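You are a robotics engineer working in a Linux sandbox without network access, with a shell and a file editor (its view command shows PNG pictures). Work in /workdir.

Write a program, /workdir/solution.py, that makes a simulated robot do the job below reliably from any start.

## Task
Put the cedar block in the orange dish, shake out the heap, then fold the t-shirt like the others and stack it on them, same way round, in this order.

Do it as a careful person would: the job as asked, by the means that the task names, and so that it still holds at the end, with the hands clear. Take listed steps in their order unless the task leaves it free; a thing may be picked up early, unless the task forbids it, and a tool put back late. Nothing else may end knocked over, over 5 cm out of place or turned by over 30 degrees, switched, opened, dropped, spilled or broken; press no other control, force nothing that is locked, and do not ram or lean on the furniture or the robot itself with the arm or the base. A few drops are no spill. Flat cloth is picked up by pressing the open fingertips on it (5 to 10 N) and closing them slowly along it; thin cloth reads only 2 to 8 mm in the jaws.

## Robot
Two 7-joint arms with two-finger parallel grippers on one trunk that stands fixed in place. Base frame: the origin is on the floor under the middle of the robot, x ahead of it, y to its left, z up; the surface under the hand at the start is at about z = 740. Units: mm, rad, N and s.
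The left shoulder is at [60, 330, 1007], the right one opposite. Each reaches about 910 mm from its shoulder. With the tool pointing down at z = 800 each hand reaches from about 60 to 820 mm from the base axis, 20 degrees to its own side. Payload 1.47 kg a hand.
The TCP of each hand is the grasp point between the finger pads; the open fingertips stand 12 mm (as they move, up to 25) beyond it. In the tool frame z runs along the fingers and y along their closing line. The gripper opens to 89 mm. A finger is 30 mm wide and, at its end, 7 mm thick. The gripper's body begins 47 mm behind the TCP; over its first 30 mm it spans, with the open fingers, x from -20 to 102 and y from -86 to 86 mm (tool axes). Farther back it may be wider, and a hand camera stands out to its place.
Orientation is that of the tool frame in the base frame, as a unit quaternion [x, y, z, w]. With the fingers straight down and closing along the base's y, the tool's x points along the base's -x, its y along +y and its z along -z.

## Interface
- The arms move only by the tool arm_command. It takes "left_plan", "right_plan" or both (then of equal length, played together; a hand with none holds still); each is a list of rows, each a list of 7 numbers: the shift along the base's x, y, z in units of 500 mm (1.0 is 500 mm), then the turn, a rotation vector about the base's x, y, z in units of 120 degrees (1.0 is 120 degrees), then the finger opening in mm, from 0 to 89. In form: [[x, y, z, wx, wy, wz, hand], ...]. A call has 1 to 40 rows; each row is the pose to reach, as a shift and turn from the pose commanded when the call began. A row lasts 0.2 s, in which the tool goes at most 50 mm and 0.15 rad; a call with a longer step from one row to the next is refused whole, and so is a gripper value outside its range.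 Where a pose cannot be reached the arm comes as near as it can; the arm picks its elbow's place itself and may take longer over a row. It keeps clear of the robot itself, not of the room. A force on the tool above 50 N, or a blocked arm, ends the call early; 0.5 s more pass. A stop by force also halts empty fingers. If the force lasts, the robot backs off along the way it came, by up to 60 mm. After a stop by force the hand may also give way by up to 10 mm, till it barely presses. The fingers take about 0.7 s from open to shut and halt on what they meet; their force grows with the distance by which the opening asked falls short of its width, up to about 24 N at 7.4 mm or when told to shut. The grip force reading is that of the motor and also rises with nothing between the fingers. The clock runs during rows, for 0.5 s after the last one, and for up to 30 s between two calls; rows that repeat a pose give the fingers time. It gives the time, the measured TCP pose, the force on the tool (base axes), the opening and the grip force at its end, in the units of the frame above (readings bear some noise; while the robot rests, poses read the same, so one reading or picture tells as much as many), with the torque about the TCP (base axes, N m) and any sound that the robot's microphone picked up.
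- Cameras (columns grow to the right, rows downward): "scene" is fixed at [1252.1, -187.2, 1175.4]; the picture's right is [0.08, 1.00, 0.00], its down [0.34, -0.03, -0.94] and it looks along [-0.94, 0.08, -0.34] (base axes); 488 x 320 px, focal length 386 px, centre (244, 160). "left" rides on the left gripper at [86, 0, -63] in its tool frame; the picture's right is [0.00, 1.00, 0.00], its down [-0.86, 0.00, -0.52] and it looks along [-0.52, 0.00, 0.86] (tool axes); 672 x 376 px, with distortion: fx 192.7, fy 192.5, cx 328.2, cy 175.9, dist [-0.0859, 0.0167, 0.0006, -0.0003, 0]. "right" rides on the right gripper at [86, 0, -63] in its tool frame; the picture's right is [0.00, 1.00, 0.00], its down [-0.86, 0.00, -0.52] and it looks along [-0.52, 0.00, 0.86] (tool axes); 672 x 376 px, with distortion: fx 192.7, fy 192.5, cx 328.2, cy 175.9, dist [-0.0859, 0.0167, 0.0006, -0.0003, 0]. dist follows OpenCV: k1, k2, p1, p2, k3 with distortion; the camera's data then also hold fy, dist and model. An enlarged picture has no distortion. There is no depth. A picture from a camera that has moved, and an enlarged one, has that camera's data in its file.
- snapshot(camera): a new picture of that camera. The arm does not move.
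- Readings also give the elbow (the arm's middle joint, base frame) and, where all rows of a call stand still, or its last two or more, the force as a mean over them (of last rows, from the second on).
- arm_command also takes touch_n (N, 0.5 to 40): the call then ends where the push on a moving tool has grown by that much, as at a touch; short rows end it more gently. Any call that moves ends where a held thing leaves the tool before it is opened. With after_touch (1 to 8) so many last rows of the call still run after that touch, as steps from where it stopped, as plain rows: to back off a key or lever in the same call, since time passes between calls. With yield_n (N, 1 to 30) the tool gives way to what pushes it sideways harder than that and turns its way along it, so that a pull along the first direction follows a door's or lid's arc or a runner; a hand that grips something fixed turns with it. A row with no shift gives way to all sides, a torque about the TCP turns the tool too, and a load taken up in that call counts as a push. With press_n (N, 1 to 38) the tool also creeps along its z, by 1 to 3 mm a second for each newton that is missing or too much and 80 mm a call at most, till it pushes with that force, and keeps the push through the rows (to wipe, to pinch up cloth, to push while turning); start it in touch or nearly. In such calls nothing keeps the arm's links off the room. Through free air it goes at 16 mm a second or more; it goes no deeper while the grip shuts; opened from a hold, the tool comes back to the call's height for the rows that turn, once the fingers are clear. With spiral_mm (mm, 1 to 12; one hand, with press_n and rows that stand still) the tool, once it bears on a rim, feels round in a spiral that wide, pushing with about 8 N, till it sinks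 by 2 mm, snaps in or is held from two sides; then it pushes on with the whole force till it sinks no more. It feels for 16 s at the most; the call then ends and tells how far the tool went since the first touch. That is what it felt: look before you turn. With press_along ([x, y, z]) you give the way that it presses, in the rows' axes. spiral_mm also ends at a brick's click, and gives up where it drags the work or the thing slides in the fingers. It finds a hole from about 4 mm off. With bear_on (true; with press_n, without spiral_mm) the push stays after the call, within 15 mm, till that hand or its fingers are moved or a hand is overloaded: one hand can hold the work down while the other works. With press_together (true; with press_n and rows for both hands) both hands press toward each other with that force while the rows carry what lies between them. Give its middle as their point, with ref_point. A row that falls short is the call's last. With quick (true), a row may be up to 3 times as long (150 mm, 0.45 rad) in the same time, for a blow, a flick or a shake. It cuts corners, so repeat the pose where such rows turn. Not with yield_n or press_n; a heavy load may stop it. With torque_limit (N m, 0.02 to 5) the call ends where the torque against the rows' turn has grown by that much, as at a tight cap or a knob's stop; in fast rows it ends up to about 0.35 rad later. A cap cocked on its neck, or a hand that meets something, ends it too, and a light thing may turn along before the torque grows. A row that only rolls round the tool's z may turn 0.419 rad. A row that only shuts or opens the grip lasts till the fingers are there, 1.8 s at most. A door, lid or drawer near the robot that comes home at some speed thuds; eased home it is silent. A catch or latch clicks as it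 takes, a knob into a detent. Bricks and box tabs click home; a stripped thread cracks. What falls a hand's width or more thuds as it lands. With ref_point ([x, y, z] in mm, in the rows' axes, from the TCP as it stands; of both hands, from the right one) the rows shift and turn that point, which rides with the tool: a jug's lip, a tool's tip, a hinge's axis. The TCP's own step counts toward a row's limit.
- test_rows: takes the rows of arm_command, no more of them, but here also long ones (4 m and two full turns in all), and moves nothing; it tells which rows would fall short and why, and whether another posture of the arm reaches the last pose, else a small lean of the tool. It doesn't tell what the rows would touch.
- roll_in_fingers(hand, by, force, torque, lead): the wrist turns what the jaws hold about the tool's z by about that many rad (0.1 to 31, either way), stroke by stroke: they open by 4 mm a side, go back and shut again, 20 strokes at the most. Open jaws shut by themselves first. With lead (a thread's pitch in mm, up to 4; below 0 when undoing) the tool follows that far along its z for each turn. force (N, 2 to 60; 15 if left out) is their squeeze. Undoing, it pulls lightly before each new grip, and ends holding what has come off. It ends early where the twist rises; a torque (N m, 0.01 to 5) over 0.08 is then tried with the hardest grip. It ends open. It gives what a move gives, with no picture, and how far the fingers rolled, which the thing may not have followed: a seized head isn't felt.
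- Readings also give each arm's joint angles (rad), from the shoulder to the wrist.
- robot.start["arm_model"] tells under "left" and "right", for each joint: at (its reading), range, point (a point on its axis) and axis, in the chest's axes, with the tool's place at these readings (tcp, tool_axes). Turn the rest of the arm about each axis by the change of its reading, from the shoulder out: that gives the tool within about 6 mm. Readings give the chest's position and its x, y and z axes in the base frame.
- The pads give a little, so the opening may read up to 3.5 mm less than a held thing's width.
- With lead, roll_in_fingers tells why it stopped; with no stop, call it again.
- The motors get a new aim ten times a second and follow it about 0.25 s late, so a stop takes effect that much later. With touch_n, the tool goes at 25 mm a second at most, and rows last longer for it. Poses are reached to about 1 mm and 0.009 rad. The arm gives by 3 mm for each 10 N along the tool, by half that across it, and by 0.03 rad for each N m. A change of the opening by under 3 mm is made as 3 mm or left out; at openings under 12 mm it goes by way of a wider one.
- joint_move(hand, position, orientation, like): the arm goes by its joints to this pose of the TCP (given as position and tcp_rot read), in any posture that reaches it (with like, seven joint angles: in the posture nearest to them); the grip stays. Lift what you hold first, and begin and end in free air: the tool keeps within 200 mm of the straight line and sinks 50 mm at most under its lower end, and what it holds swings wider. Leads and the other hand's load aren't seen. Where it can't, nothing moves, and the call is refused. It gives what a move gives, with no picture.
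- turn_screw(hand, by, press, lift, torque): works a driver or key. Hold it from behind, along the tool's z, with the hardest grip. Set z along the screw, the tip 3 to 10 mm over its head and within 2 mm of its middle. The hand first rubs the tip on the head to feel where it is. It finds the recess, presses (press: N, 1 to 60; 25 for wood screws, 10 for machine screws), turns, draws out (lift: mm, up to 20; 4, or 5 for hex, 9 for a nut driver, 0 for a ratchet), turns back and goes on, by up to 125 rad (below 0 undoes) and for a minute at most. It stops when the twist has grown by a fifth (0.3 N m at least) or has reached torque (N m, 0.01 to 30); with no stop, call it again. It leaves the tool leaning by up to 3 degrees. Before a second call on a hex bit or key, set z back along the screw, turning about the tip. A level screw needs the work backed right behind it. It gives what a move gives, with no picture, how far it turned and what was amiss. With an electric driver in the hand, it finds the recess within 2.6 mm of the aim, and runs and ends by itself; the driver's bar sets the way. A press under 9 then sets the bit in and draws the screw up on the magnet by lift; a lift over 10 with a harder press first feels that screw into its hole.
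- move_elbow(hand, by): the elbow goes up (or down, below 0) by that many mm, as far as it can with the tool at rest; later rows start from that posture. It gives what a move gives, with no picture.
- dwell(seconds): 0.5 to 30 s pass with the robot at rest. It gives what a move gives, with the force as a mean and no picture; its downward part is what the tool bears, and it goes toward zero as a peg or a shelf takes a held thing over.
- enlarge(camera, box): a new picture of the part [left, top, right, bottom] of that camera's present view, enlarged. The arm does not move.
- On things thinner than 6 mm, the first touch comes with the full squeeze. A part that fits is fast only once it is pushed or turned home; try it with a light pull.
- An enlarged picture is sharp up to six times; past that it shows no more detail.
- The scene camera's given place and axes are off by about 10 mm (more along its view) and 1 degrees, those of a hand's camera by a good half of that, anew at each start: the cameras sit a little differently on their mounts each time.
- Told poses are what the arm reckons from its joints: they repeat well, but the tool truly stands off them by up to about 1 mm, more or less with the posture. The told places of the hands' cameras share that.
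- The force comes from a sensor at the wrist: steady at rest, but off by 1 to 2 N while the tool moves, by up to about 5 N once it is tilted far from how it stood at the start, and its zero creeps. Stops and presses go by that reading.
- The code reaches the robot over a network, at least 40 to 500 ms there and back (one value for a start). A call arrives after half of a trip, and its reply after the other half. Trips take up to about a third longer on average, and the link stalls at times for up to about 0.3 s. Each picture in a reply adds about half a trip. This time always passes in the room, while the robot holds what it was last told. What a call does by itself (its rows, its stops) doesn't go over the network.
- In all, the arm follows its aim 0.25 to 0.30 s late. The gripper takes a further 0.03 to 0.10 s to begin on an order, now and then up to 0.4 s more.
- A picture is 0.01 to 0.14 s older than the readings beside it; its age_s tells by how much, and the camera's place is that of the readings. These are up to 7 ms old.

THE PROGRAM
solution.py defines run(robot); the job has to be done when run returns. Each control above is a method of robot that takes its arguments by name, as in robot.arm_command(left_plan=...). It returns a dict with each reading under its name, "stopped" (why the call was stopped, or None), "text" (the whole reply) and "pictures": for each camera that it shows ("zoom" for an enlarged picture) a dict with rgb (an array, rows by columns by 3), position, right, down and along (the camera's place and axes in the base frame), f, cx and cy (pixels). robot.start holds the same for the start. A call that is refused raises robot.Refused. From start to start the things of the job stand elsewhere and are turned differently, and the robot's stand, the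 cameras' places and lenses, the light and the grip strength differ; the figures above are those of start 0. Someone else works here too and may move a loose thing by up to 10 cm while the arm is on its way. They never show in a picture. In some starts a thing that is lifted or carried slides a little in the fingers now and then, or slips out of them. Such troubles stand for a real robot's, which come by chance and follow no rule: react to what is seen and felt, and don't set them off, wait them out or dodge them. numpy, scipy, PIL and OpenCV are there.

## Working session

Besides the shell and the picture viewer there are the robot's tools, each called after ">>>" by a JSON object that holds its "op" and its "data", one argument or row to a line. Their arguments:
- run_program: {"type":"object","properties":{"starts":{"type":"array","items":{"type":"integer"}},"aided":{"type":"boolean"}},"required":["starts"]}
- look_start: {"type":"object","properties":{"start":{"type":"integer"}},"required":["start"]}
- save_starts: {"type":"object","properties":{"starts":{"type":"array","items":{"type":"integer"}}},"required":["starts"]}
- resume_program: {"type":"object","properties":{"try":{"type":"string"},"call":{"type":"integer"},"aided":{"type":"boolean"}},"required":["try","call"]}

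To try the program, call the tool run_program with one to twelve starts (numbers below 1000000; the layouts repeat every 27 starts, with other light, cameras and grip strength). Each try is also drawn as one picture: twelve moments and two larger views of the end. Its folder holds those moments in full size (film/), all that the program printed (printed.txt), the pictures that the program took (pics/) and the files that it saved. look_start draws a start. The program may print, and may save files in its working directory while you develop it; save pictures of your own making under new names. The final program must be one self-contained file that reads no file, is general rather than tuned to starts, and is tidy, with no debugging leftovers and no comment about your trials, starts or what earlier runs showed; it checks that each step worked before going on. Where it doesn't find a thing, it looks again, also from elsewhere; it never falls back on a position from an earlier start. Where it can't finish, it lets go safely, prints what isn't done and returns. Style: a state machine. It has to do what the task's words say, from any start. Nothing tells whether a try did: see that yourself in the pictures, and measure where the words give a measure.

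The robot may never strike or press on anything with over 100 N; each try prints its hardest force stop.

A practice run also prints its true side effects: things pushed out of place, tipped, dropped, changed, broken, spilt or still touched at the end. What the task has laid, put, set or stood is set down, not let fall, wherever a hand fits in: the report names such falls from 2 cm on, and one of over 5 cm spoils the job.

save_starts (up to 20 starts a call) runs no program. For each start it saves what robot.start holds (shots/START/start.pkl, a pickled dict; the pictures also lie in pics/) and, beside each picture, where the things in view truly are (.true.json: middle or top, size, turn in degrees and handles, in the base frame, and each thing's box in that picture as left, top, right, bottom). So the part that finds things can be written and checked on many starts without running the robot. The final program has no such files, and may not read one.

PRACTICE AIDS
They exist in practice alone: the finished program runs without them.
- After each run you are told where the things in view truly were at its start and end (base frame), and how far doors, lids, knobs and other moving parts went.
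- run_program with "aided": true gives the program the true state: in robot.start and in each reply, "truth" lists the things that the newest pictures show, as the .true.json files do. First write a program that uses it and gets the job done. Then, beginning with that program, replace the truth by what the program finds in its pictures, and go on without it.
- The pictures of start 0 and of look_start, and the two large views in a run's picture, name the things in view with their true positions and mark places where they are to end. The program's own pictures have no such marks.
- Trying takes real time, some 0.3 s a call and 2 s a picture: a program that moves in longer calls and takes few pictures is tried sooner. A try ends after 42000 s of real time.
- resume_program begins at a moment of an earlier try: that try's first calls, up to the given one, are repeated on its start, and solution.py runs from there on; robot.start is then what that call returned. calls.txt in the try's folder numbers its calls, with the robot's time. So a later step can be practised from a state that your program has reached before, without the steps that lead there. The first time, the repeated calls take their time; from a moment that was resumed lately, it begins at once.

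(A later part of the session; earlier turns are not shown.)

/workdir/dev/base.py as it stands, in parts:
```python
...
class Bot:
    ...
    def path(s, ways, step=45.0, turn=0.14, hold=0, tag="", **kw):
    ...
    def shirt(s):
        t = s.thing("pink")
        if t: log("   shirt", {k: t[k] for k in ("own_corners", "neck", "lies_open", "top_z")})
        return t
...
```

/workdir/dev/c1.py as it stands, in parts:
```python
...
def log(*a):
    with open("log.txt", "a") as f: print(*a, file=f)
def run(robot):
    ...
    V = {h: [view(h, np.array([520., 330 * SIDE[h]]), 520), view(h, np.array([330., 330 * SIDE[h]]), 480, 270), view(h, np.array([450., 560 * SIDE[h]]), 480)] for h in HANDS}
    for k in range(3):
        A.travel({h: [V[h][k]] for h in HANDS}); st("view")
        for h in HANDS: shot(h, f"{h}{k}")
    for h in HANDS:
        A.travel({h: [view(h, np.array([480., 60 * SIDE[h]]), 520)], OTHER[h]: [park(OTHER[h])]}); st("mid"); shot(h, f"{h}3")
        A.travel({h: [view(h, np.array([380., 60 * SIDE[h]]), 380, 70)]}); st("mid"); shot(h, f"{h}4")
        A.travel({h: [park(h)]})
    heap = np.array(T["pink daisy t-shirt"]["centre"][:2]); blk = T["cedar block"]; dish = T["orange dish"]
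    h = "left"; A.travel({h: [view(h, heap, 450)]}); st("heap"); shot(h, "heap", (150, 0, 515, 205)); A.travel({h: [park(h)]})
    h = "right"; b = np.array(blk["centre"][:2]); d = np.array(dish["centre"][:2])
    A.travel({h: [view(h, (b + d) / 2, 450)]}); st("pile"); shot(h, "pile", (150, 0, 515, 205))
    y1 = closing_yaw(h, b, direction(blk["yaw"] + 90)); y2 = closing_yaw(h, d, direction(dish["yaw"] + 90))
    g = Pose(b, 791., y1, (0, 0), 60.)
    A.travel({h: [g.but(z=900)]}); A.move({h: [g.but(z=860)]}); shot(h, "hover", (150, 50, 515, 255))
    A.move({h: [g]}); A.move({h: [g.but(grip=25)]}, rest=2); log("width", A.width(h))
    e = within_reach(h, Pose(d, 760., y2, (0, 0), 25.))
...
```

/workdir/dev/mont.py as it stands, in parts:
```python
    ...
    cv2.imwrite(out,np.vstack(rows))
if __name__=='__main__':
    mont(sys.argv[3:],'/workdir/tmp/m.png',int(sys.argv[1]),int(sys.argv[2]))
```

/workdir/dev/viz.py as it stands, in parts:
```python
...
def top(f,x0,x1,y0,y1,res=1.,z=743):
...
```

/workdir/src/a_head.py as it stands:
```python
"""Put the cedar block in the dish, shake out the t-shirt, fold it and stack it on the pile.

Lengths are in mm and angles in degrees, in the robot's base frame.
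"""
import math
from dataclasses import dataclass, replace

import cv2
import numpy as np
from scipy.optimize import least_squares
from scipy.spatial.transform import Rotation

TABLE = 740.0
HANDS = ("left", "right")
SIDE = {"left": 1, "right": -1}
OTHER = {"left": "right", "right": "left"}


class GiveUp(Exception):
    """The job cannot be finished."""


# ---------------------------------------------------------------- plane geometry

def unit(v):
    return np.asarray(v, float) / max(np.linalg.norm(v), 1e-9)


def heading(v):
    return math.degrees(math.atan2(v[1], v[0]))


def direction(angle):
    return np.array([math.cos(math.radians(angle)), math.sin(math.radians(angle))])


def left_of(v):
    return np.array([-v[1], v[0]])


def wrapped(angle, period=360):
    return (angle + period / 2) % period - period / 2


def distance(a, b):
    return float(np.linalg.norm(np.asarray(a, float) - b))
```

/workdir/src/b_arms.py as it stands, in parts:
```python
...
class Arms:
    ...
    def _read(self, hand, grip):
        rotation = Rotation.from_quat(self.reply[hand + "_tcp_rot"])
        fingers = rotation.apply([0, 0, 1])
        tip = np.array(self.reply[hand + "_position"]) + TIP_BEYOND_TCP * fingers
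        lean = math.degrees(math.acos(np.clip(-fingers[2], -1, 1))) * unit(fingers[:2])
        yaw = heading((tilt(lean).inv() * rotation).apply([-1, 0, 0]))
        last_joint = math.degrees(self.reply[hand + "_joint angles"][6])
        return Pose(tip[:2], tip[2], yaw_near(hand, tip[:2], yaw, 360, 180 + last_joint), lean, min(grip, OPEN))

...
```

View /workdir/tmp/m.png

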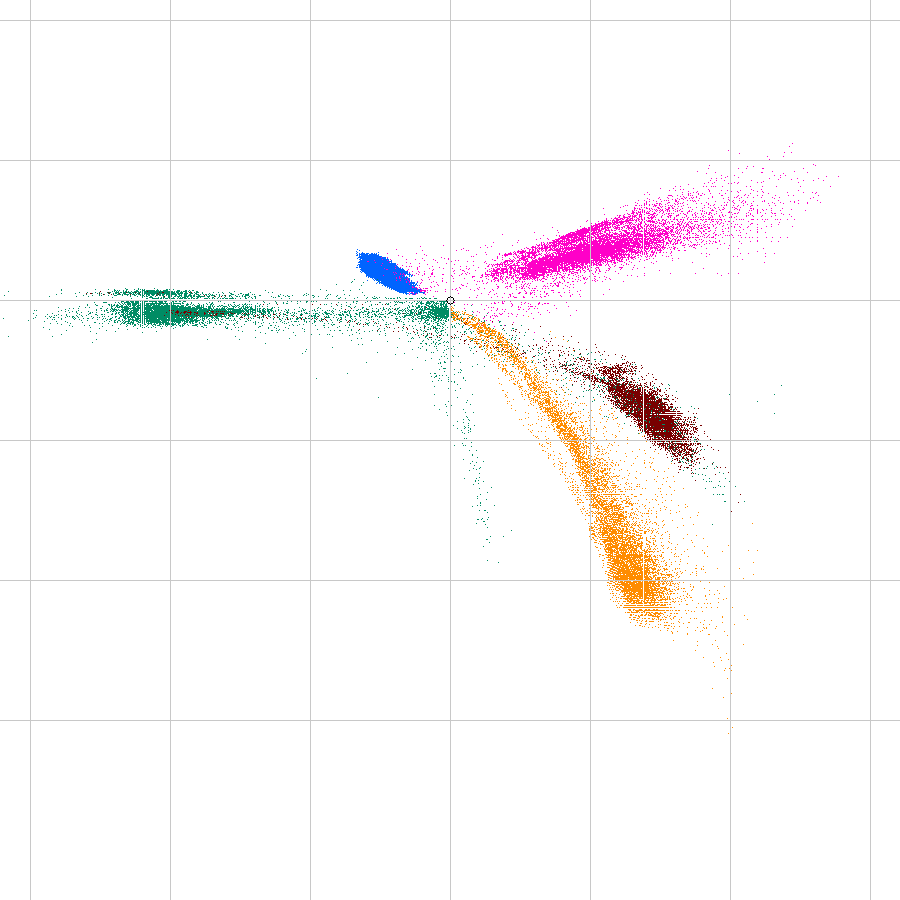

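```bash
cd /workdir; cat > src/c_vision.py <<'E'
# ---------------------------------------------------------------- pictures

class View:
    """An undistorted picture with the place and the axes of its camera."""

    def __init__(self, hand, picture):
        self.hand, self.rgb = hand, picture["rgb"]
        self.focal, self.centre = picture["f"], np.array([picture["cx"], picture["cy"]]) - 0.5
        self.told_place = np.array(picture["position"], float)
        self.told_axes = np.array([picture["right"], picture["down"], picture["along"]], float)
        self.remount(np.zeros(6))

    def remount(self, offset):
        """Correct the camera by a shift and a turn in its own axes."""
        self.place = self.told_place + offset[:3] @ self.told_axes
        self.axes = Rotation.from_rotvec(offset[3:], degrees=True).as_matrix() @ self.told_axes

    def ground(self, pixels, z=TABLE):
        """Where the rays through the pixels meet the level z."""
        rays = np.c_[(pixels - self.centre) / self.focal, np.ones(len(pixels))] @ self.axes
        return self.place[:2] + rays[:, :2] * ((z - self.place[2]) / np.minimum(rays[:, 2:], -0.05))

    def overhead(self, middle, radius, z, scale=1.0):
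        """The level z around a place as a map: columns run along x and rows along y."""
        steps = np.arange(-radius, radius, scale)
        x, y = np.meshgrid(middle[0] + steps, middle[1] + steps)
        rays = (np.dstack([x, y, np.full_like(x, z)]) - self.place) @ self.axes.T
        pixels = self.centre + self.focal * rays[..., :2] / np.maximum(rays[..., 2:], 1.0)
        rgb = cv2.remap(self.rgb, np.clip(pixels, -9, 9999).astype(np.float32), None, cv2.INTER_LINEAR)
        return Map(rgb, np.asarray(middle) - radius, scale)


class Colours:
    """Masks of the things in a picture, by hue and saturation."""

    def __init__(self, rgb):
        red, green, blue = cv2.split(np.log(cv2.GaussianBlur(rgb.astype(np.float32), (0, 0), 0.8) + 8))
        warm, cold = red - green, blue - green
        hue, strength = np.degrees(np.arctan2(cold, warm)), np.hypot(warm, cold)
        lit = np.maximum(red, green) > math.log(48)
        self.dark = ~lit
        self.table = lit & (cold - warm > 0.13) & (warm > -0.5) & (warm < -0.04) & (cold > -0.03)
        self.shirt = lit & (warm > 0.17) & (hue > -6) & (hue < 55)
        self.pile = lit & (warm < -0.52) & (abs(cold) < 0.3)
        self.block = lit & (strength > 0.5) & (hue > -42) & (hue < -14)
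        self.dish = lit & (strength > 0.6) & (hue > -68) & (hue <= -42)
        self.white = (green > math.log(120)) & (strength < 0.16)


class Map(Colours):
    """A picture redrawn as seen from straight above."""

    def __init__(self, rgb, origin, scale):
        super().__init__(rgb)
        self.rgb, self.origin, self.scale = rgb, origin, scale

    def points(self, mask):
        return self.origin + self.scale * np.argwhere(mask)[:, ::-1]

    def at(self, mask, points):
        cells = np.clip(np.round((points - self.origin) / self.scale).astype(int), 0, len(mask) - 1)
        return mask[cells[..., 1], cells[..., 0]]

    def patches(self, mask, least_area, bridge=3.0):
        """Outlines of the mask's patches, the largest first; gaps narrower than the bridge are shut."""
        size = int(bridge / self.scale) | 1
        shut = cv2.morphologyEx(mask.astype(np.uint8), cv2.MORPH_CLOSE, cv2.getStructuringElement(cv2.MORPH_ELLIPSE, (size, size)))
        shut = cv2.morphologyEx(shut, cv2.MORPH_OPEN, np.ones((3, 3), np.uint8))
        found = [self.origin + self.scale * c[:, 0] for c in cv2.findContours(shut, cv2.RETR_EXTERNAL, cv2.CHAIN_APPROX_NONE)[0]]
        return sorted((c for c in found if area(c) >= least_area), key=area, reverse=True)


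def area(outline):
    return cv2.contourArea(outline.astype(np.float32))


def depth_in(outline, point):
    """How far the point lies inside the outline; below zero it lies outside."""
    return cv2.pointPolygonTest(outline.astype(np.float32), (float(point[0]), float(point[1])), True)


@dataclass(frozen=True)
class Box:
    """A rectangle on the table; also a frame with u along its axis and v to the left of that."""
    middle: np.ndarray
    axis: np.ndarray
    length: float = 0.0
    width: float = 0.0

    @staticmethod
    def around(points):
        middle, (a, b), angle = cv2.minAreaRect(np.asarray(points, np.float32))
        return Box(np.array(middle), direction(angle if a >= b else angle + 90), max(a, b), min(a, b))

    def world(self, u, v=0.0):
        return self.middle + np.multiply.outer(u, self.axis) + np.multiply.outer(v, left_of(self.axis))

    def local(self, points):
        return (np.asarray(points) - self.middle) @ np.array([self.axis, left_of(self.axis)]).T

    def beyond(self, points):
        """How far the points lie outside the nearest side; below zero they lie inside."""
        return (abs(self.local(points)) - [self.length / 2, self.width / 2]).max(axis=-1)


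def table_rim(view):
    """Pixels on the border of the table top, away from the picture's frame."""
    mask = cv2.morphologyEx(Colours(view.rgb).table.astype(np.uint8), cv2.MORPH_OPEN, np.ones((5, 5), np.uint8))
    found = [c[::3, 0] for c in cv2.findContours(mask, cv2.RETR_EXTERNAL, cv2.CHAIN_APPROX_NONE)[0] if cv2.contourArea(c) > 6000]
    return np.vstack(found + [np.zeros((0, 2))])


def calibrate(views):
    """The offsets of the hand cameras that make the table's edges coincide in all views, and the table."""
    rims = [table_rim(view) for view in views]
    rims = [rim[np.linalg.norm(view.ground(rim) - view.place[:2], axis=1) < 900] for view, rim in zip(views, rims)]
    everything = np.vstack([view.ground(rim) for view, rim in zip(views, rims)])
    if len(everything) < 200:
        raise GiveUp("the table is not in view")
    rough = Box.around(everything)
    rims = [rim[((rim > 3) & (rim < np.array(view.rgb.shape[1::-1]) - 4)).all(axis=1)] for view, rim in zip(views, rims)]
    start = np.array([*np.zeros(12), *rough.middle, heading(rough.axis), rough.length - 15, rough.width - 15])
    spread = np.array([5, 5, 5, 0.5, 0.5, 0.5] * 2 + [200, 200, 20, 200, 200])

    def unpack(x):
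        return dict(zip(HANDS, x[:12].reshape(2, 6))), Box(x[12:14], direction(x[14]), x[15], x[16])

    def misses(x, chosen):
        offsets, table = unpack(x)
        for view, rim in zip(views, chosen):
            view.remount(offsets[view.hand])
            points = view.ground(rim)
            reach = np.hypot(np.linalg.norm(points - view.place[:2], axis=1), view.place[2] - TABLE)
            yield table.beyond(points) * 500 / reach

    x = start
    for gate in (25.0, 10.0, 5.0, 3.0):
        chosen = [rim[abs(miss) < gate] for rim, miss in zip(rims, misses(x, rims))]
        x = least_squares(lambda y: np.r_[np.concatenate(list(misses(y, chosen))), 2 * (y - start) / spread],
                          x, x_scale=spread, loss="soft_l1", f_scale=gate / 3, max_nfev=15).x
    offsets, table = unpack(x)
    for view in views:
        view.remount(offsets[view.hand])
    return offsets, table


E
cat > dev/t_cal.py <<'E'
import sys,glob,pickle,time
exec(open('/workdir/src/a_head.py').read()+open('/workdir/src/b_arms.py').read()+open('/workdir/src/c_vision.py').read())
np.set_printoptions(precision=1,suppress=True,linewidth=200)
def load(d,n,h=None):
    p,T=pickle.load(open(f'{d}/{n}.pkl','rb')); return View(h or n[:-1],p),T
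if __name__=='__main__':
  use=[int(c) for c in sys.argv[1]]
  for d in sorted(glob.glob('runs/016_start*')):
    L=[load(d,f'{h}{k}') for h in HANDS for k in range(5)]
    V=[v for v,_ in L]; T={t['name']:t for _,TT in L for t in TT}
    dish=T['orange dish']; dc=np.array(dish.get('top',dish.get('centre'))[:2])
    def err():
        out={h:[] for h in HANDS}
        for v in V:
            if distance(v.place[:2],dc)>520: continue
            m=v.overhead(dc,120,754); P=m.patches(m.dish|m.block,3000,9)
            if P:
                b=Box.around(P[0])
                if abs(b.length-120)<12 and abs(b.width-90)<12: out[v.hand].append(distance(b.middle,dc))
        return {h:np.array(out[h]) for h in HANDS}
    e0=err(); t=time.time(); off,tab=calibrate([V[k+5*i] for i in (0,1) for k in use]); t=time.time()-t
    for v in V: v.remount(off[v.hand])
    print(d[-7:],f'{t:.1f}s',off['left'],off['right'],tab.middle,round(heading(tab.axis),1),round(tab.length),round(tab.width),'\n      ',e0,err())
E
python3 dev/t_cal.py 01234
```

```text
_start0 0.2s [ 6.8 -1.7 -1.9  0.   0.1 -0.2] [ 5.2  3.9 -1.7  0.1  0.4  0.4] [ 575.3 -332.7] 90.1 1298 802 
       {'left': array([], dtype=float64), 'right': array([4.7, 7.8, 7.2, 2.5])} {'left': array([], dtype=float64), 'right': array([3.6, 3.9, 4.1, 0.4])}
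start11 0.2s [ 4.2 -0.1  1.7  0.3 -0.1 -0.2] [ 2.8 -1.1  2.7  0.   0.3  0. ] [ 674.3 -133. ] 90.0 1292 795 
       {'left': array([5.6]), 'right': array([3.2, 2.8, 3.2, 2.7, 2.5])} {'left': array([2.3]), 'right': array([3.8, 4.6, 4. , 0.5, 1. ])}
start14 0.3s [ 6.  -5.4  3.1  0.5 -0.2  0.7] [ 3.   3.  10.9  0.1  0.8  0.3] [723.4 -81.7] 89.9 1296 794 
       {'left': array([6.]), 'right': array([ 9.8, 10. , 10.4, 13.1,  2. ])} {'left': array([6.9]), 'right': array([4.2, 4.7, 6.2, 3.5, 3.1])}
start15 0.3s [ 1.1  4.3  2.7 -0.2  0.4 -0.6] [-1.4 -1.3 -2.8 -0.3 -0.2 -0.4] [ 623.1 -478.7] 90.0 1287 792 
       {'left': array([], dtype=float64), 'right': array([10.5,  8. ])} {'left': array([], dtype=float64), 'right': array([4.2, 2.4])}
start19 0.2s [ 8.7  1.2  6.3 -0.1 -0.   0.1] [ 2.3 -5.8 -4.3  0.7 -0.  -0.3] [ 626.5 -231.4] 90.2 1294 798 
       {'left': array([], dtype=float64), 'right': array([2.4, 4. , 1.7, 8.9])} {'left': array([], dtype=float64), 'right': array([2.5, 1.3, 1.8, 3.7])}
start20 0.2s [-1.5  0.7  7.5  0.1  0.2  0.3] [ 4.3 -3.9  4.1 -0.1  0.3  0.4] [ 592.6 -181. ] 90.2 1296 964 
       {'left': array([6.5]), 'right': array([0.7, 2.5, 0.5, 2.5, 7.1])} {'left': array([8.4]), 'right': array([1.8, 1.4, 2.5, 4. , 2.5])}
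start22 0.3s [-1.8 -1.3 -9.6 -0.3 -0.2  0.1] [  7.3 -10.    0.1   0.1   0.   -0.3] [574.  167.2] 89.8 1289 796 
       {'left': array([11.5,  7.2,  3.1]), 'right': array([11.8, 10.7, 11.4,  9.9])} {'left': array([2.7, 2.1, 3. ]), 'right': array([3.3, 3.7, 0.7, 2. ])}
start24 0.2s [ 2.1  0.5  2.9 -0.7  0.3 -0.2] [6.1 4.1 0.7 0.5 0.2 0.2] [ 675.5 -528.3] 90.2 1286 793 
       {'left': array([], dtype=float64), 'right': array([10.4,  9.2])} {'left': array([], dtype=float64), 'right': array([4.9, 1.6])}
start26 0.3s [  3.9 -10.5  -3.4   0.5   0.3  -0.1] [-0.3 -0.9  4.   0.6  0.3  0.4] [723.6 -85.1] 89.8 1292 793 
       {'left': array([7.4]), 'right': array([10.2, 12.4, 12.9,  8.5,  6.5])} {'left': array([2.3]), 'right': array([5.6, 5.9, 8.6, 4.3, 2.8])}
_start3 0.2s [ 1.9 -0.2  1.3  0.1 -0.3  0.5] [-1.1  3.6  4.4 -0.3 -0.1  0.1] [ 575.2 -230.6] 90.2 1297 798 
       {'left': array([10.3,  7.7]), 'right': array([3.6, 3.3, 4. , 3.7])} {'left': array([15.2]), 'right': array([1.5, 1.1, 2.2, 3.5])}
_start8 0.3s [ 41.1 -12.3   1.6   1.5   1.4  -0.2] [ 0.2  2.6 -2.1  0.2 -0.8  1.1] [ 581.1 -303. ] 90.8 1511 954 
       {'left': array([], dtype=float64), 'right': array([17.3,  9.1])} {'left': array([], dtype=float64), 'right': array([13.6, 14. ])}
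_start9 0.3s [ -1.1  -4.1 -13.   -0.5  -0.2  -0.1] [ 6.9 -3.9  3.5  0.3  0.1  0.2] [ 730.5 -230.1] 90.2 1293 801 
       {'left': array([], dtype=float64), 'right': array([ 5.7, 10.5,  8.1,  5.7])} {'left': array([], dtype=float64), 'right': array([2. , 1.7, 1.6, 5.7])}
```

```bash
cd /workdir; python3 - <<'E'
s=open('src/c_vision.py').read()
a=s.index('def table_rim'); 
s=s[:a]+'''def table_rim(view):
    """Places on the border of the table top, to a fraction of a pixel."""
    window = np.ones((7, 7), np.uint8)
    mask = cv2.morphologyEx(Colours(view.rgb).table.astype(np.uint8), cv2.MORPH_OPEN, window)
    blue = cv2.GaussianBlur(view.rgb[..., 2].astype(np.float32) - view.rgb[..., 0], (0, 0), 0.9)
    high, low = cv2.dilate(blue, window), cv2.erode(blue, window)
    level = blue - (high + low) / 2
    border = (cv2.morphologyEx(mask, cv2.MORPH_GRADIENT, window[:5, :5]) > 0) & (high - low > 20) & (low > -35)
    found = []
    for step in ((1, 0), (0, 1)):
        beside = np.roll(level, (-step[1], -step[0]), (0, 1))
        rows, columns = np.nonzero((border & (level * beside < 0))[:-1, :-1])
        part = level[rows, columns] / (level - beside)[rows, columns]
        found.append(np.c_[columns, rows] + np.outer(part, step))
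    rim = np.vstack(found)[::2]
    return rim[np.linalg.norm(view.ground(rim) - view.place[:2], axis=1) < 900]


def rough_table(views):
    maps = [view.overhead((550, 0), 1400, TABLE, 8.0) for view in views]
    patches = maps[0].patches(sum(m.table.astype(int) for m in maps) >= 2, 2e5)
    if not patches:
        raise GiveUp("the table is not in view")
    return Box.around(patches[0])


def calibrate(views):
    """The offsets of the hand cameras that make the table's edges coincide in all views, and the table."""
    rims, rough = [table_rim(view) for view in views], rough_table(views)
    start = np.array([*np.zeros(12), *rough.middle, heading(rough.axis), rough.length, rough.width])
    spread = np.array([5, 5, 5, 0.5, 0.5, 0.5] * 2 + [200, 200, 20, 200, 200])

    def unpack(x):
        return dict(zip(HANDS, x[:12].reshape(2, 6))), Box(x[12:14], direction(x[14]), x[15], x[16])

    def misses(x, chosen):
        offsets, table = unpack(x)
        for view, rim in zip(views, chosen):
            view.remount(offsets[view.hand])
            points = view.ground(rim)
            reach = np.hypot(np.linalg.norm(points - view.place[:2], axis=1), view.place[2] - TABLE)
            yield table.beyond(points) * (500 / reach) ** 2

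    x = start
    for gate in (30.0, 12.0, 5.0, 2.5):
        chosen = [rim[abs(miss) < gate] for rim, miss in zip(rims, misses(x, rims))]
        x = least_squares(lambda y: np.r_[np.concatenate(list(misses(y, chosen))), 2 * (y - start) / spread],
                          x, x_scale=spread, loss="soft_l1", f_scale=gate / 3, max_nfev=15).x
    offsets, table = unpack(x)
    for view in views:
        view.remount(offsets[view.hand])
    return offsets, table


'''
open('src/c_vision.py','w').write(s)
E
sed -i 's/120,754/120,751/' dev/t_cal.py; python3 dev/t_cal.py 01234 | sed 's/, dtype=float64//g; s/array//g'; python3 dev/t_cal.py 134 | sed 's/, dtype=float64//g; s/array//g' | grep start
```

```text
_start0 0.5s [ 7.2 -1.7 -0.8  0.   0.  -0.1] [ 4.3  3.5 -0.1  0.   0.3  0.4] [ 575.3 -331.5] 90.0 1301 801 
       {'left': ([]), 'right': ([5.7, 8.5, 7.6, 1.9])} {'left': ([]), 'right': ([4.1, 4.3, 3.6, 1.3])}
start11 0.4s [ 3.4  0.7  1.6  0.1 -0.1 -0.3] [ 2.2 -0.7  3.4 -0.1  0.3 -0.1] [ 673.8 -131.5] 90.0 1298 798 
       {'left': ([9.4]), 'right': ([2.7, 2.1, 0.7, 4.5, 5.4])} {'left': ([1.5]), 'right': ([3. , 4.3, 2.5, 1.7, 0.7])}
start14 0.5s [ 5.2 -5.1  2.1  0.4 -0.2  0.6] [ 2.8  3.6 10.1 -0.   0.8  0.2] [723.3 -81.4] 89.9 1300 796 
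       {'left': ([8.5]), 'right': ([10.5,  8.5,  9. , 14.9,  3.8])} {'left': ([2.2]), 'right': ([3. , 3. , 3.6, 2.9, 1. ])}
start15 0.5s [ 1.2  7.4  1.2 -0.5  0.4 -0.6] [-0.3 -0.4 -3.6 -0.5 -0.2 -0.5] [ 622.8 -479.8] 89.9 1297 797 
       {'left': ([]), 'right': ([8.6, 6.8])} {'left': ([]), 'right': ([1.6, 2.6])}
start19 0.4s [ 9.4  0.8  6.9 -0.2 -0.1  0.2] [ 2.4 -5.5 -4.6  0.7  0.  -0.4] [ 626.5 -230.4] 90.1 1300 800 
       {'left': ([]), 'right': ([2.6, 5.8, 2.8, 7. ])} {'left': ([]), 'right': ([4. , 3.8, 2.5, 2.5])}
start20 0.7s [-2.4  1.2  5.6 -0.1  0.2  0.3] [ 5.1 -2.   3.9 -0.2  0.4  0.2] [ 675.8 -179.8] 90.1 1300 799 
       {'left': ([3.6]), 'right': ([ 0.5,  4.5,  2.2,  4.1, 10.3])} {'left': ([1.5]), 'right': ([2.5, 2.2, 2.2, 1.5, 2.3])}
start22 0.5s [ -1.6  -0.1 -10.8  -0.4  -0.1   0.1] [ 7.1 -8.7 -1.4 -0.  -0.  -0.2] [575.  169.5] 89.8 1297 800 
       {'left': ([10.1,  6.7,  2.2]), 'right': ([12.9, 13.3, 11.1, 10.2])} {'left': ([0.5, 3.1, 2.7]), 'right': ([0.7, 0.9, 0.7, 1.4])}
start24 0.4s [ 2.6  1.2  3.9 -0.8  0.3 -0.2] [6.3 2.9 2.1 0.5 0.2 0.1] [ 673.2 -527.3] 90.1 1293 795 
       {'left': ([]), 'right': ([10. , 10.8])} {'left': ([]), 'right': ([2.9, 0.5])}
start26 0.5s [ 2.3 -6.3 -3.9 -0.1  0.1 -0. ] [-0.7  0.5  2.2  0.4  0.2  0.4] [724.6 -82.5] 89.9 1301 798 
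       {'left': ([7.2]), 'right': ([10.6, 10.8, 11.6, 10.2,  3.5])} {'left': ([1.1]), 'right': ([3.8, 3.3, 4.5, 4. , 3.1])}
_start3 0.5s [ 2.7  1.   1.2  0.  -0.2  0.5] [-1.3  4.9  3.6 -0.4 -0.1  0. ] [ 575.5 -230.1] 90.1 1299 800 
       {'left': ([8. , 4.1]), 'right': ([3.9, 4.2, 4.4, 3.7])} {'left': ([ 6.7, 11.7]), 'right': ([2. , 1.5, 1.7, 2. ])}
_start8 0.5s [  0.7   2.6 -12.    0.5  -0.2   0.2] [  2.5  -0.6 -14.5   0.1  -0.4   0.1] [ 674.3 -429.2] 90.0 1295 796 
       {'left': ([]), 'right': ([15.7, 16.6,  7.8])} {'left': ([]), 'right': ([0.8, 8.2, 2.7])}
_start9 0.5s [ -1.4  -1.5 -11.9  -0.9  -0.3  -0.2] [ 6.4 -3.9  3.9  0.2  0.1  0.1] [ 729.3 -229.1] 90.2 1298 802 
       {'left': ([]), 'right': ([ 6.5, 13.2, 10.3,  4.5])} {'left': ([]), 'right': ([3.6, 3.5, 3.2, 4.7])}
_start0 0.3s [ 7.2 -1.6 -0.8  0.   0.  -0.2] [ 4.6  3.7 -0.   0.   0.3  0.4] [ 575.2 -257. ] 90.0 1152 801 
start11 0.3s [ 2.8  2.5 -1.  -0.1 -0.1 -0.3] [ 2.5  0.3  0.2 -0.1  0.3 -0.1] [ 675.6 -133.1] 90.0 1305 803 
start14 0.4s [ 5.5 -1.6 -0.2  0.1 -0.2  0.5] [ 3.5  4.5  8.1 -0.1  0.8  0.1] [724.6 -82.3] 89.8 1304 799 
start15 0.5s [ 1.3  6.3  1.8 -0.4  0.4 -0.7] [ 0.3 -1.4 -3.2 -0.4 -0.1 -0.6] [ 623.  -243.2] 179.7 797 823 
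start19 0.3s [ 9.4  0.8  6.2 -0.2 -0.1  0.3] [ 2.  -4.4 -5.   0.6 -0.  -0.3] [ 627.4 -229.9] 90.3 1301 801 
start20 0.4s [-2.7  1.3  5.1 -0.1  0.1  0.4] [ 5.1 -0.9  3.7 -0.3  0.3  0.2] [ 676.4 -178.9] 90.2 1299 799 
start22 0.3s [ -1.6   0.4 -10.5  -0.5  -0.1   0. ] [ 6.8 -8.6 -1.2 -0.  -0.  -0.3] [575.  168.7] 89.8 1296 799 
start24 0.3s [ 3.  -1.1  5.6 -0.6  0.3 -0.3] [6.8 1.7 3.3 0.6 0.3 0.1] [ 672.2 -250.4] 180.0 793 738 
start26 0.3s [ 1.5 -4.1 -6.5 -0.3  0.1 -0.1] [-0.1  1.4 -0.4  0.4  0.2  0.3] [726.5 -83.5] 89.8 1307 803 
_start3 0.3s [ 2.4  1.1  0.5  0.  -0.3  0.5] [-1.   5.   3.1 -0.4 -0.1  0.1] [ 575.7 -230.2] 90.1 1301 800 
_start8 0.3s [  0.8   2.3 -11.7   0.6  -0.2   0.2] [  2.2  -1.  -13.9   0.2  -0.5   0.1] [ 674.1 -260. ] 90.0 956 796 
_start9 0.3s [ -1.6  -2.1 -11.7  -0.8  -0.3  -0.1] [ 6.6 -3.2  4.4  0.2  0.1  0.2] [ 729.7 -227.4] 90.3 1295 801 
```

```bash
cd /workdir; cat > dev/t_v.py <<'E'
exec(open('/workdir/dev/t_cal.py').read().split("if __name__")[0])
def cal(d):
    L=[load(d,f'{h}{k}') for h in HANDS for k in range(5)]
    off,tab=calibrate([v for v,_ in L]); T={}
    for _,TT in L:
        for t in TT: T[t['name']]=t
    return off,tab,T,[v for v,_ in L]
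def show(m,pts=(),lines=(),txt=None,k=1):
    im=np.ascontiguousarray(m.rgb[:,:,::-1]); im=cv2.resize(im,None,fx=k,fy=k,interpolation=cv2.INTER_CUBIC)
    px=lambda p:np.round((np.asarray(p)[...,:2]-m.origin)/m.scale*k).astype('i4')
    for l in lines: cv2.polylines(im,[px(l[0])],len(l)<3,l[1],1)
    for p in pts: cv2.circle(im,tuple(px(p[0]).tolist()),3,p[1],1)
    im=np.ascontiguousarray(im.transpose(1,0,2)[::-1,::-1])
    if txt: cv2.putText(im,txt,(3,14),0,0.5,(0,0,0),3); cv2.putText(im,txt,(3,14),0,0.5,(0,255,255),1)
    return im
def corners(b): return b.world(np.array([1,1,-1,-1])*b.length/2,np.array([1,-1,-1,1])*b.width/2)
def tiles(ims,cols,out='/workdir/tmp/m.png'):
    H=max(i.shape[0] for i in ims); W=max(i.shape[1] for i in ims)
    ims=[cv2.copyMakeBorder(i,0,H-i.shape[0],0,W-i.shape[1],0) for i in ims]
    while len(ims)%cols: ims.append(ims[0]*0)
    cv2.imwrite(out,np.vstack([np.hstack(ims[i:i+cols]) for i in range(0,len(ims),cols)]))
E
python3 - <<'E'
exec(open('/workdir/dev/t_v.py').read())
ims=[]
for s in (3,14,22):
    d=f'runs/016_start{s}'; off,tab,T,_=cal(d)
    for n,h,key,z,r in [('heap','left','pink',742,160),('pile2','right','teal',780,160),('hover','right','block',800,160),('dish','right','dish',750,160),('done','right','dish',752,160)]:
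        v,TT=load(d,n,h); v.remount(off[h]); t=[t for t in TT if key in t['name']]; t=t[0] if t else [t for t in T.values() if key in t['name']][0]
        c=np.array(t.get('centre',t.get('top')))[:2]; m=v.overhead(c,r,z)
        mask={'pink':m.shirt,'teal':m.pile,'block':m.block,'dish':m.dish}[key]
        L=[(p,(0,255,255)) for p in m.patches(mask,300)]
        if 'size' in t: L.append((corners(Box(c,direction(t['yaw']),*t['size'][:2])),(255,255,255)))
        ims.append(show(m,[(p,(0,255,0)) for p in t.get('own_corners',[])],L,f'{s} {n}'))
tiles(ims,5)
E
```

```text
(no output)
```

View /workdir/tmp/m.png

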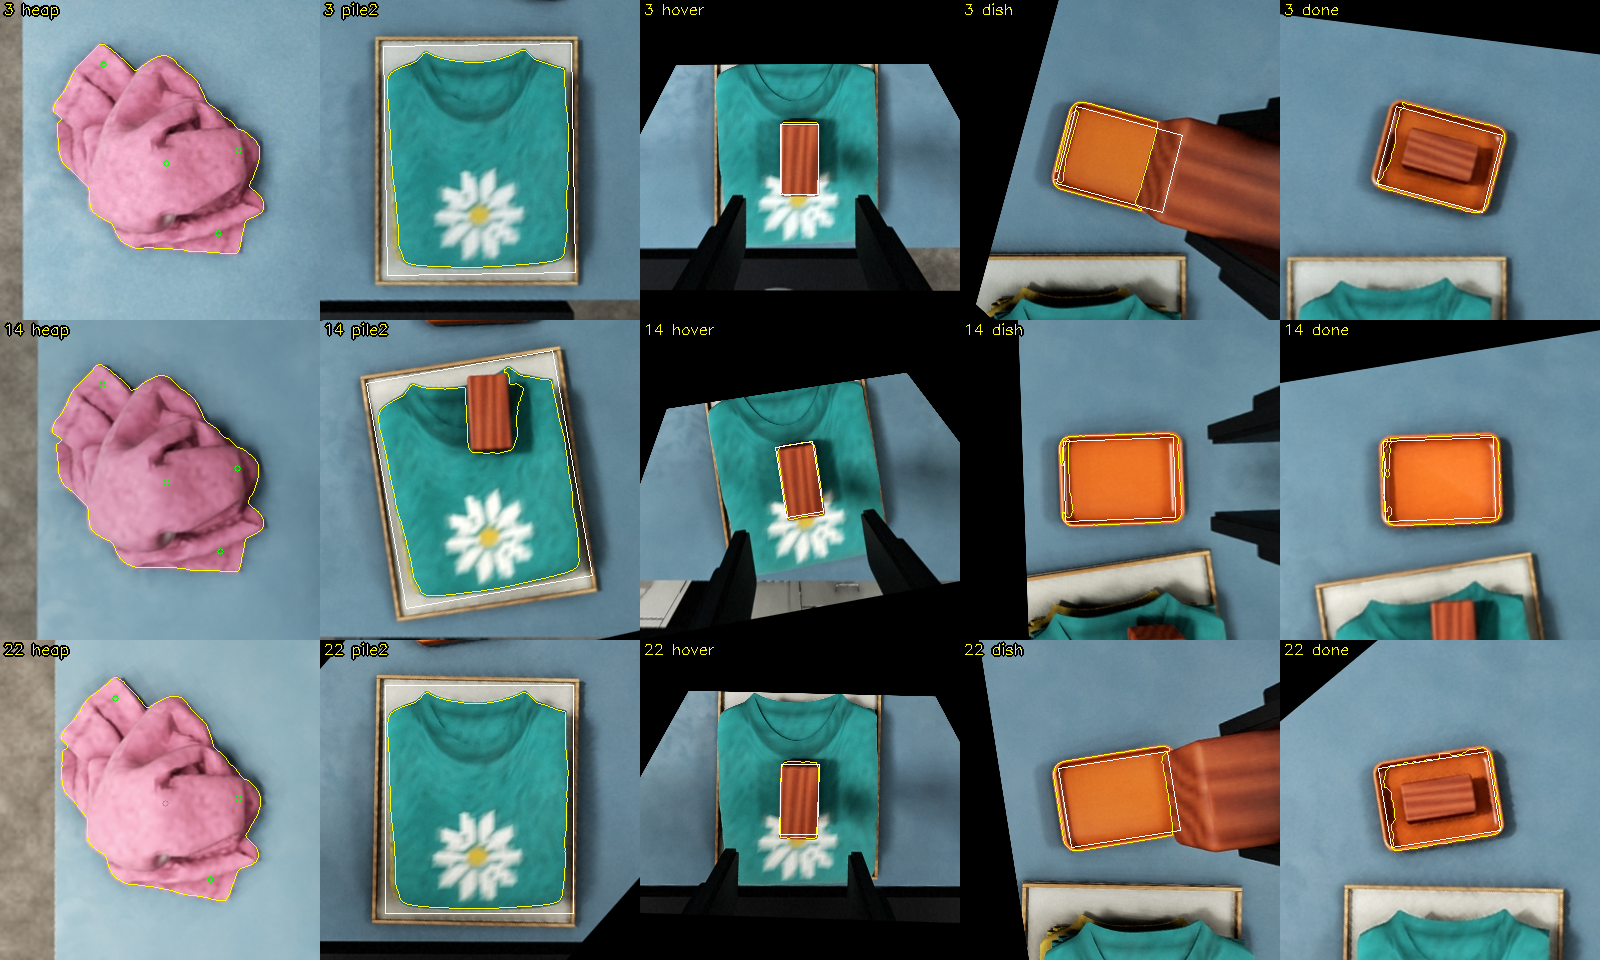

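```bash
cd /workdir; python3 - <<'E'
exec(open('/workdir/dev/t_v.py').read())
ims=[]
for n,h in (('l4z','left'),('r4z','right')):
    v,T=load('runs/008_start13',n,h); m=v.overhead((420,35),300,743)
    o=m.patches(m.shirt,5000)[0]; F=Box(np.array([208.,48]),unit([430,-20]))
    ap=cv2.approxPolyDP(o.astype('f4'),2.5,True)[:,0]; print(np.round(F.local(ap)).astype(int).tolist(),area(o))
    t=[t for t in T if 'pink' in t['name']][0]; print(np.round(F.local(np.array(t['own_corners']+[t['neck']])[:,:2])))
    ims.append(show(m,[(p,(0,255,0)) for p in t['own_corners']],[(o,(0,255,255))]))
import viz
im=viz.top('runs/007_start13/l3.pkl',120,720,-265,335,1.,743); ims.append(im)
tiles(ims,3)
E
cd dev; python3 - <<'E'
exec(open('/workdir/dev/t_v.py').read())
import viz
a=cv2.imread('/workdir/tmp/m.png')
E
```

```text
[[7, -157], [6, -153], [16, -133], [14, -122], [-12, -97], [-6, -80], [-9, -53], [134, 157], [197, 160], [257, 158], [259, 161], [251, 163], [249, 168], [273, 192], [280, 221], [285, 221], [332, 187], [376, 145], [384, 131], [379, 127], [380, 123], [398, 110], [415, 71], [429, 52], [420, 29], [417, 7], [419, -19], [429, -48], [413, -69], [382, -136], [363, -165], [358, -192], [332, -238], [324, -240], [250, -200], [247, -185], [250, -167], [244, -160], [50, -150], [39, -151], [26, -159]] 124884.0
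[[  10. -153.]
 [  14.  146.]
 [ 286.  204.]
 [ 335. -235.]
 [ 417.   -2.]]
[[331, -236], [322, -238], [289, -222], [267, -205], [252, -201], [247, -196], [251, -168], [247, -159], [160, -157], [-5, 2], [-5, 60], [17, 93], [14, 97], [15, 107], [-2, 123], [5, 150], [16, 151], [36, 160], [90, 162], [247, 157], [271, 190], [284, 219], [289, 220], [324, 194], [379, 142], [405, 101], [424, 59], [431, 51], [422, 29], [418, 5], [420, -22], [429, -51], [410, -76], [378, -144], [363, -166], [355, -198]] 126386.0
[[  10. -153.]
 [  14.  146.]
 [ 286.  204.]
 [ 335. -235.]
 [ 417.   -2.]]Traceback (most recent call last):
  File "<stdin>", line 9, in <module>
ModuleNotFoundError: No module named 'viz'
```

```bash
cd /workdir; python3 - <<'E'
import sys; sys.path.insert(0,'dev')
exec(open('/workdir/dev/t_v.py').read())
import viz
ims=[]
for n,h in (('l4z','left'),('r4z','right')):
    v,T=load('runs/008_start13',n,h); m=v.overhead((420,35),290,743,1.1)
    o=m.patches(m.shirt,5000)[0]; t=[t for t in T if 'pink' in t['name']][0]
    ims.append(show(m,[(p,(0,255,0)) for p in t['own_corners']],[(o,(0,255,255))]))
ims.append(viz.top('runs/007_start13/l3.pkl',130,710,-255,325,1.1,743))
tiles(ims,3)
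E
```

```text
(no output)
```

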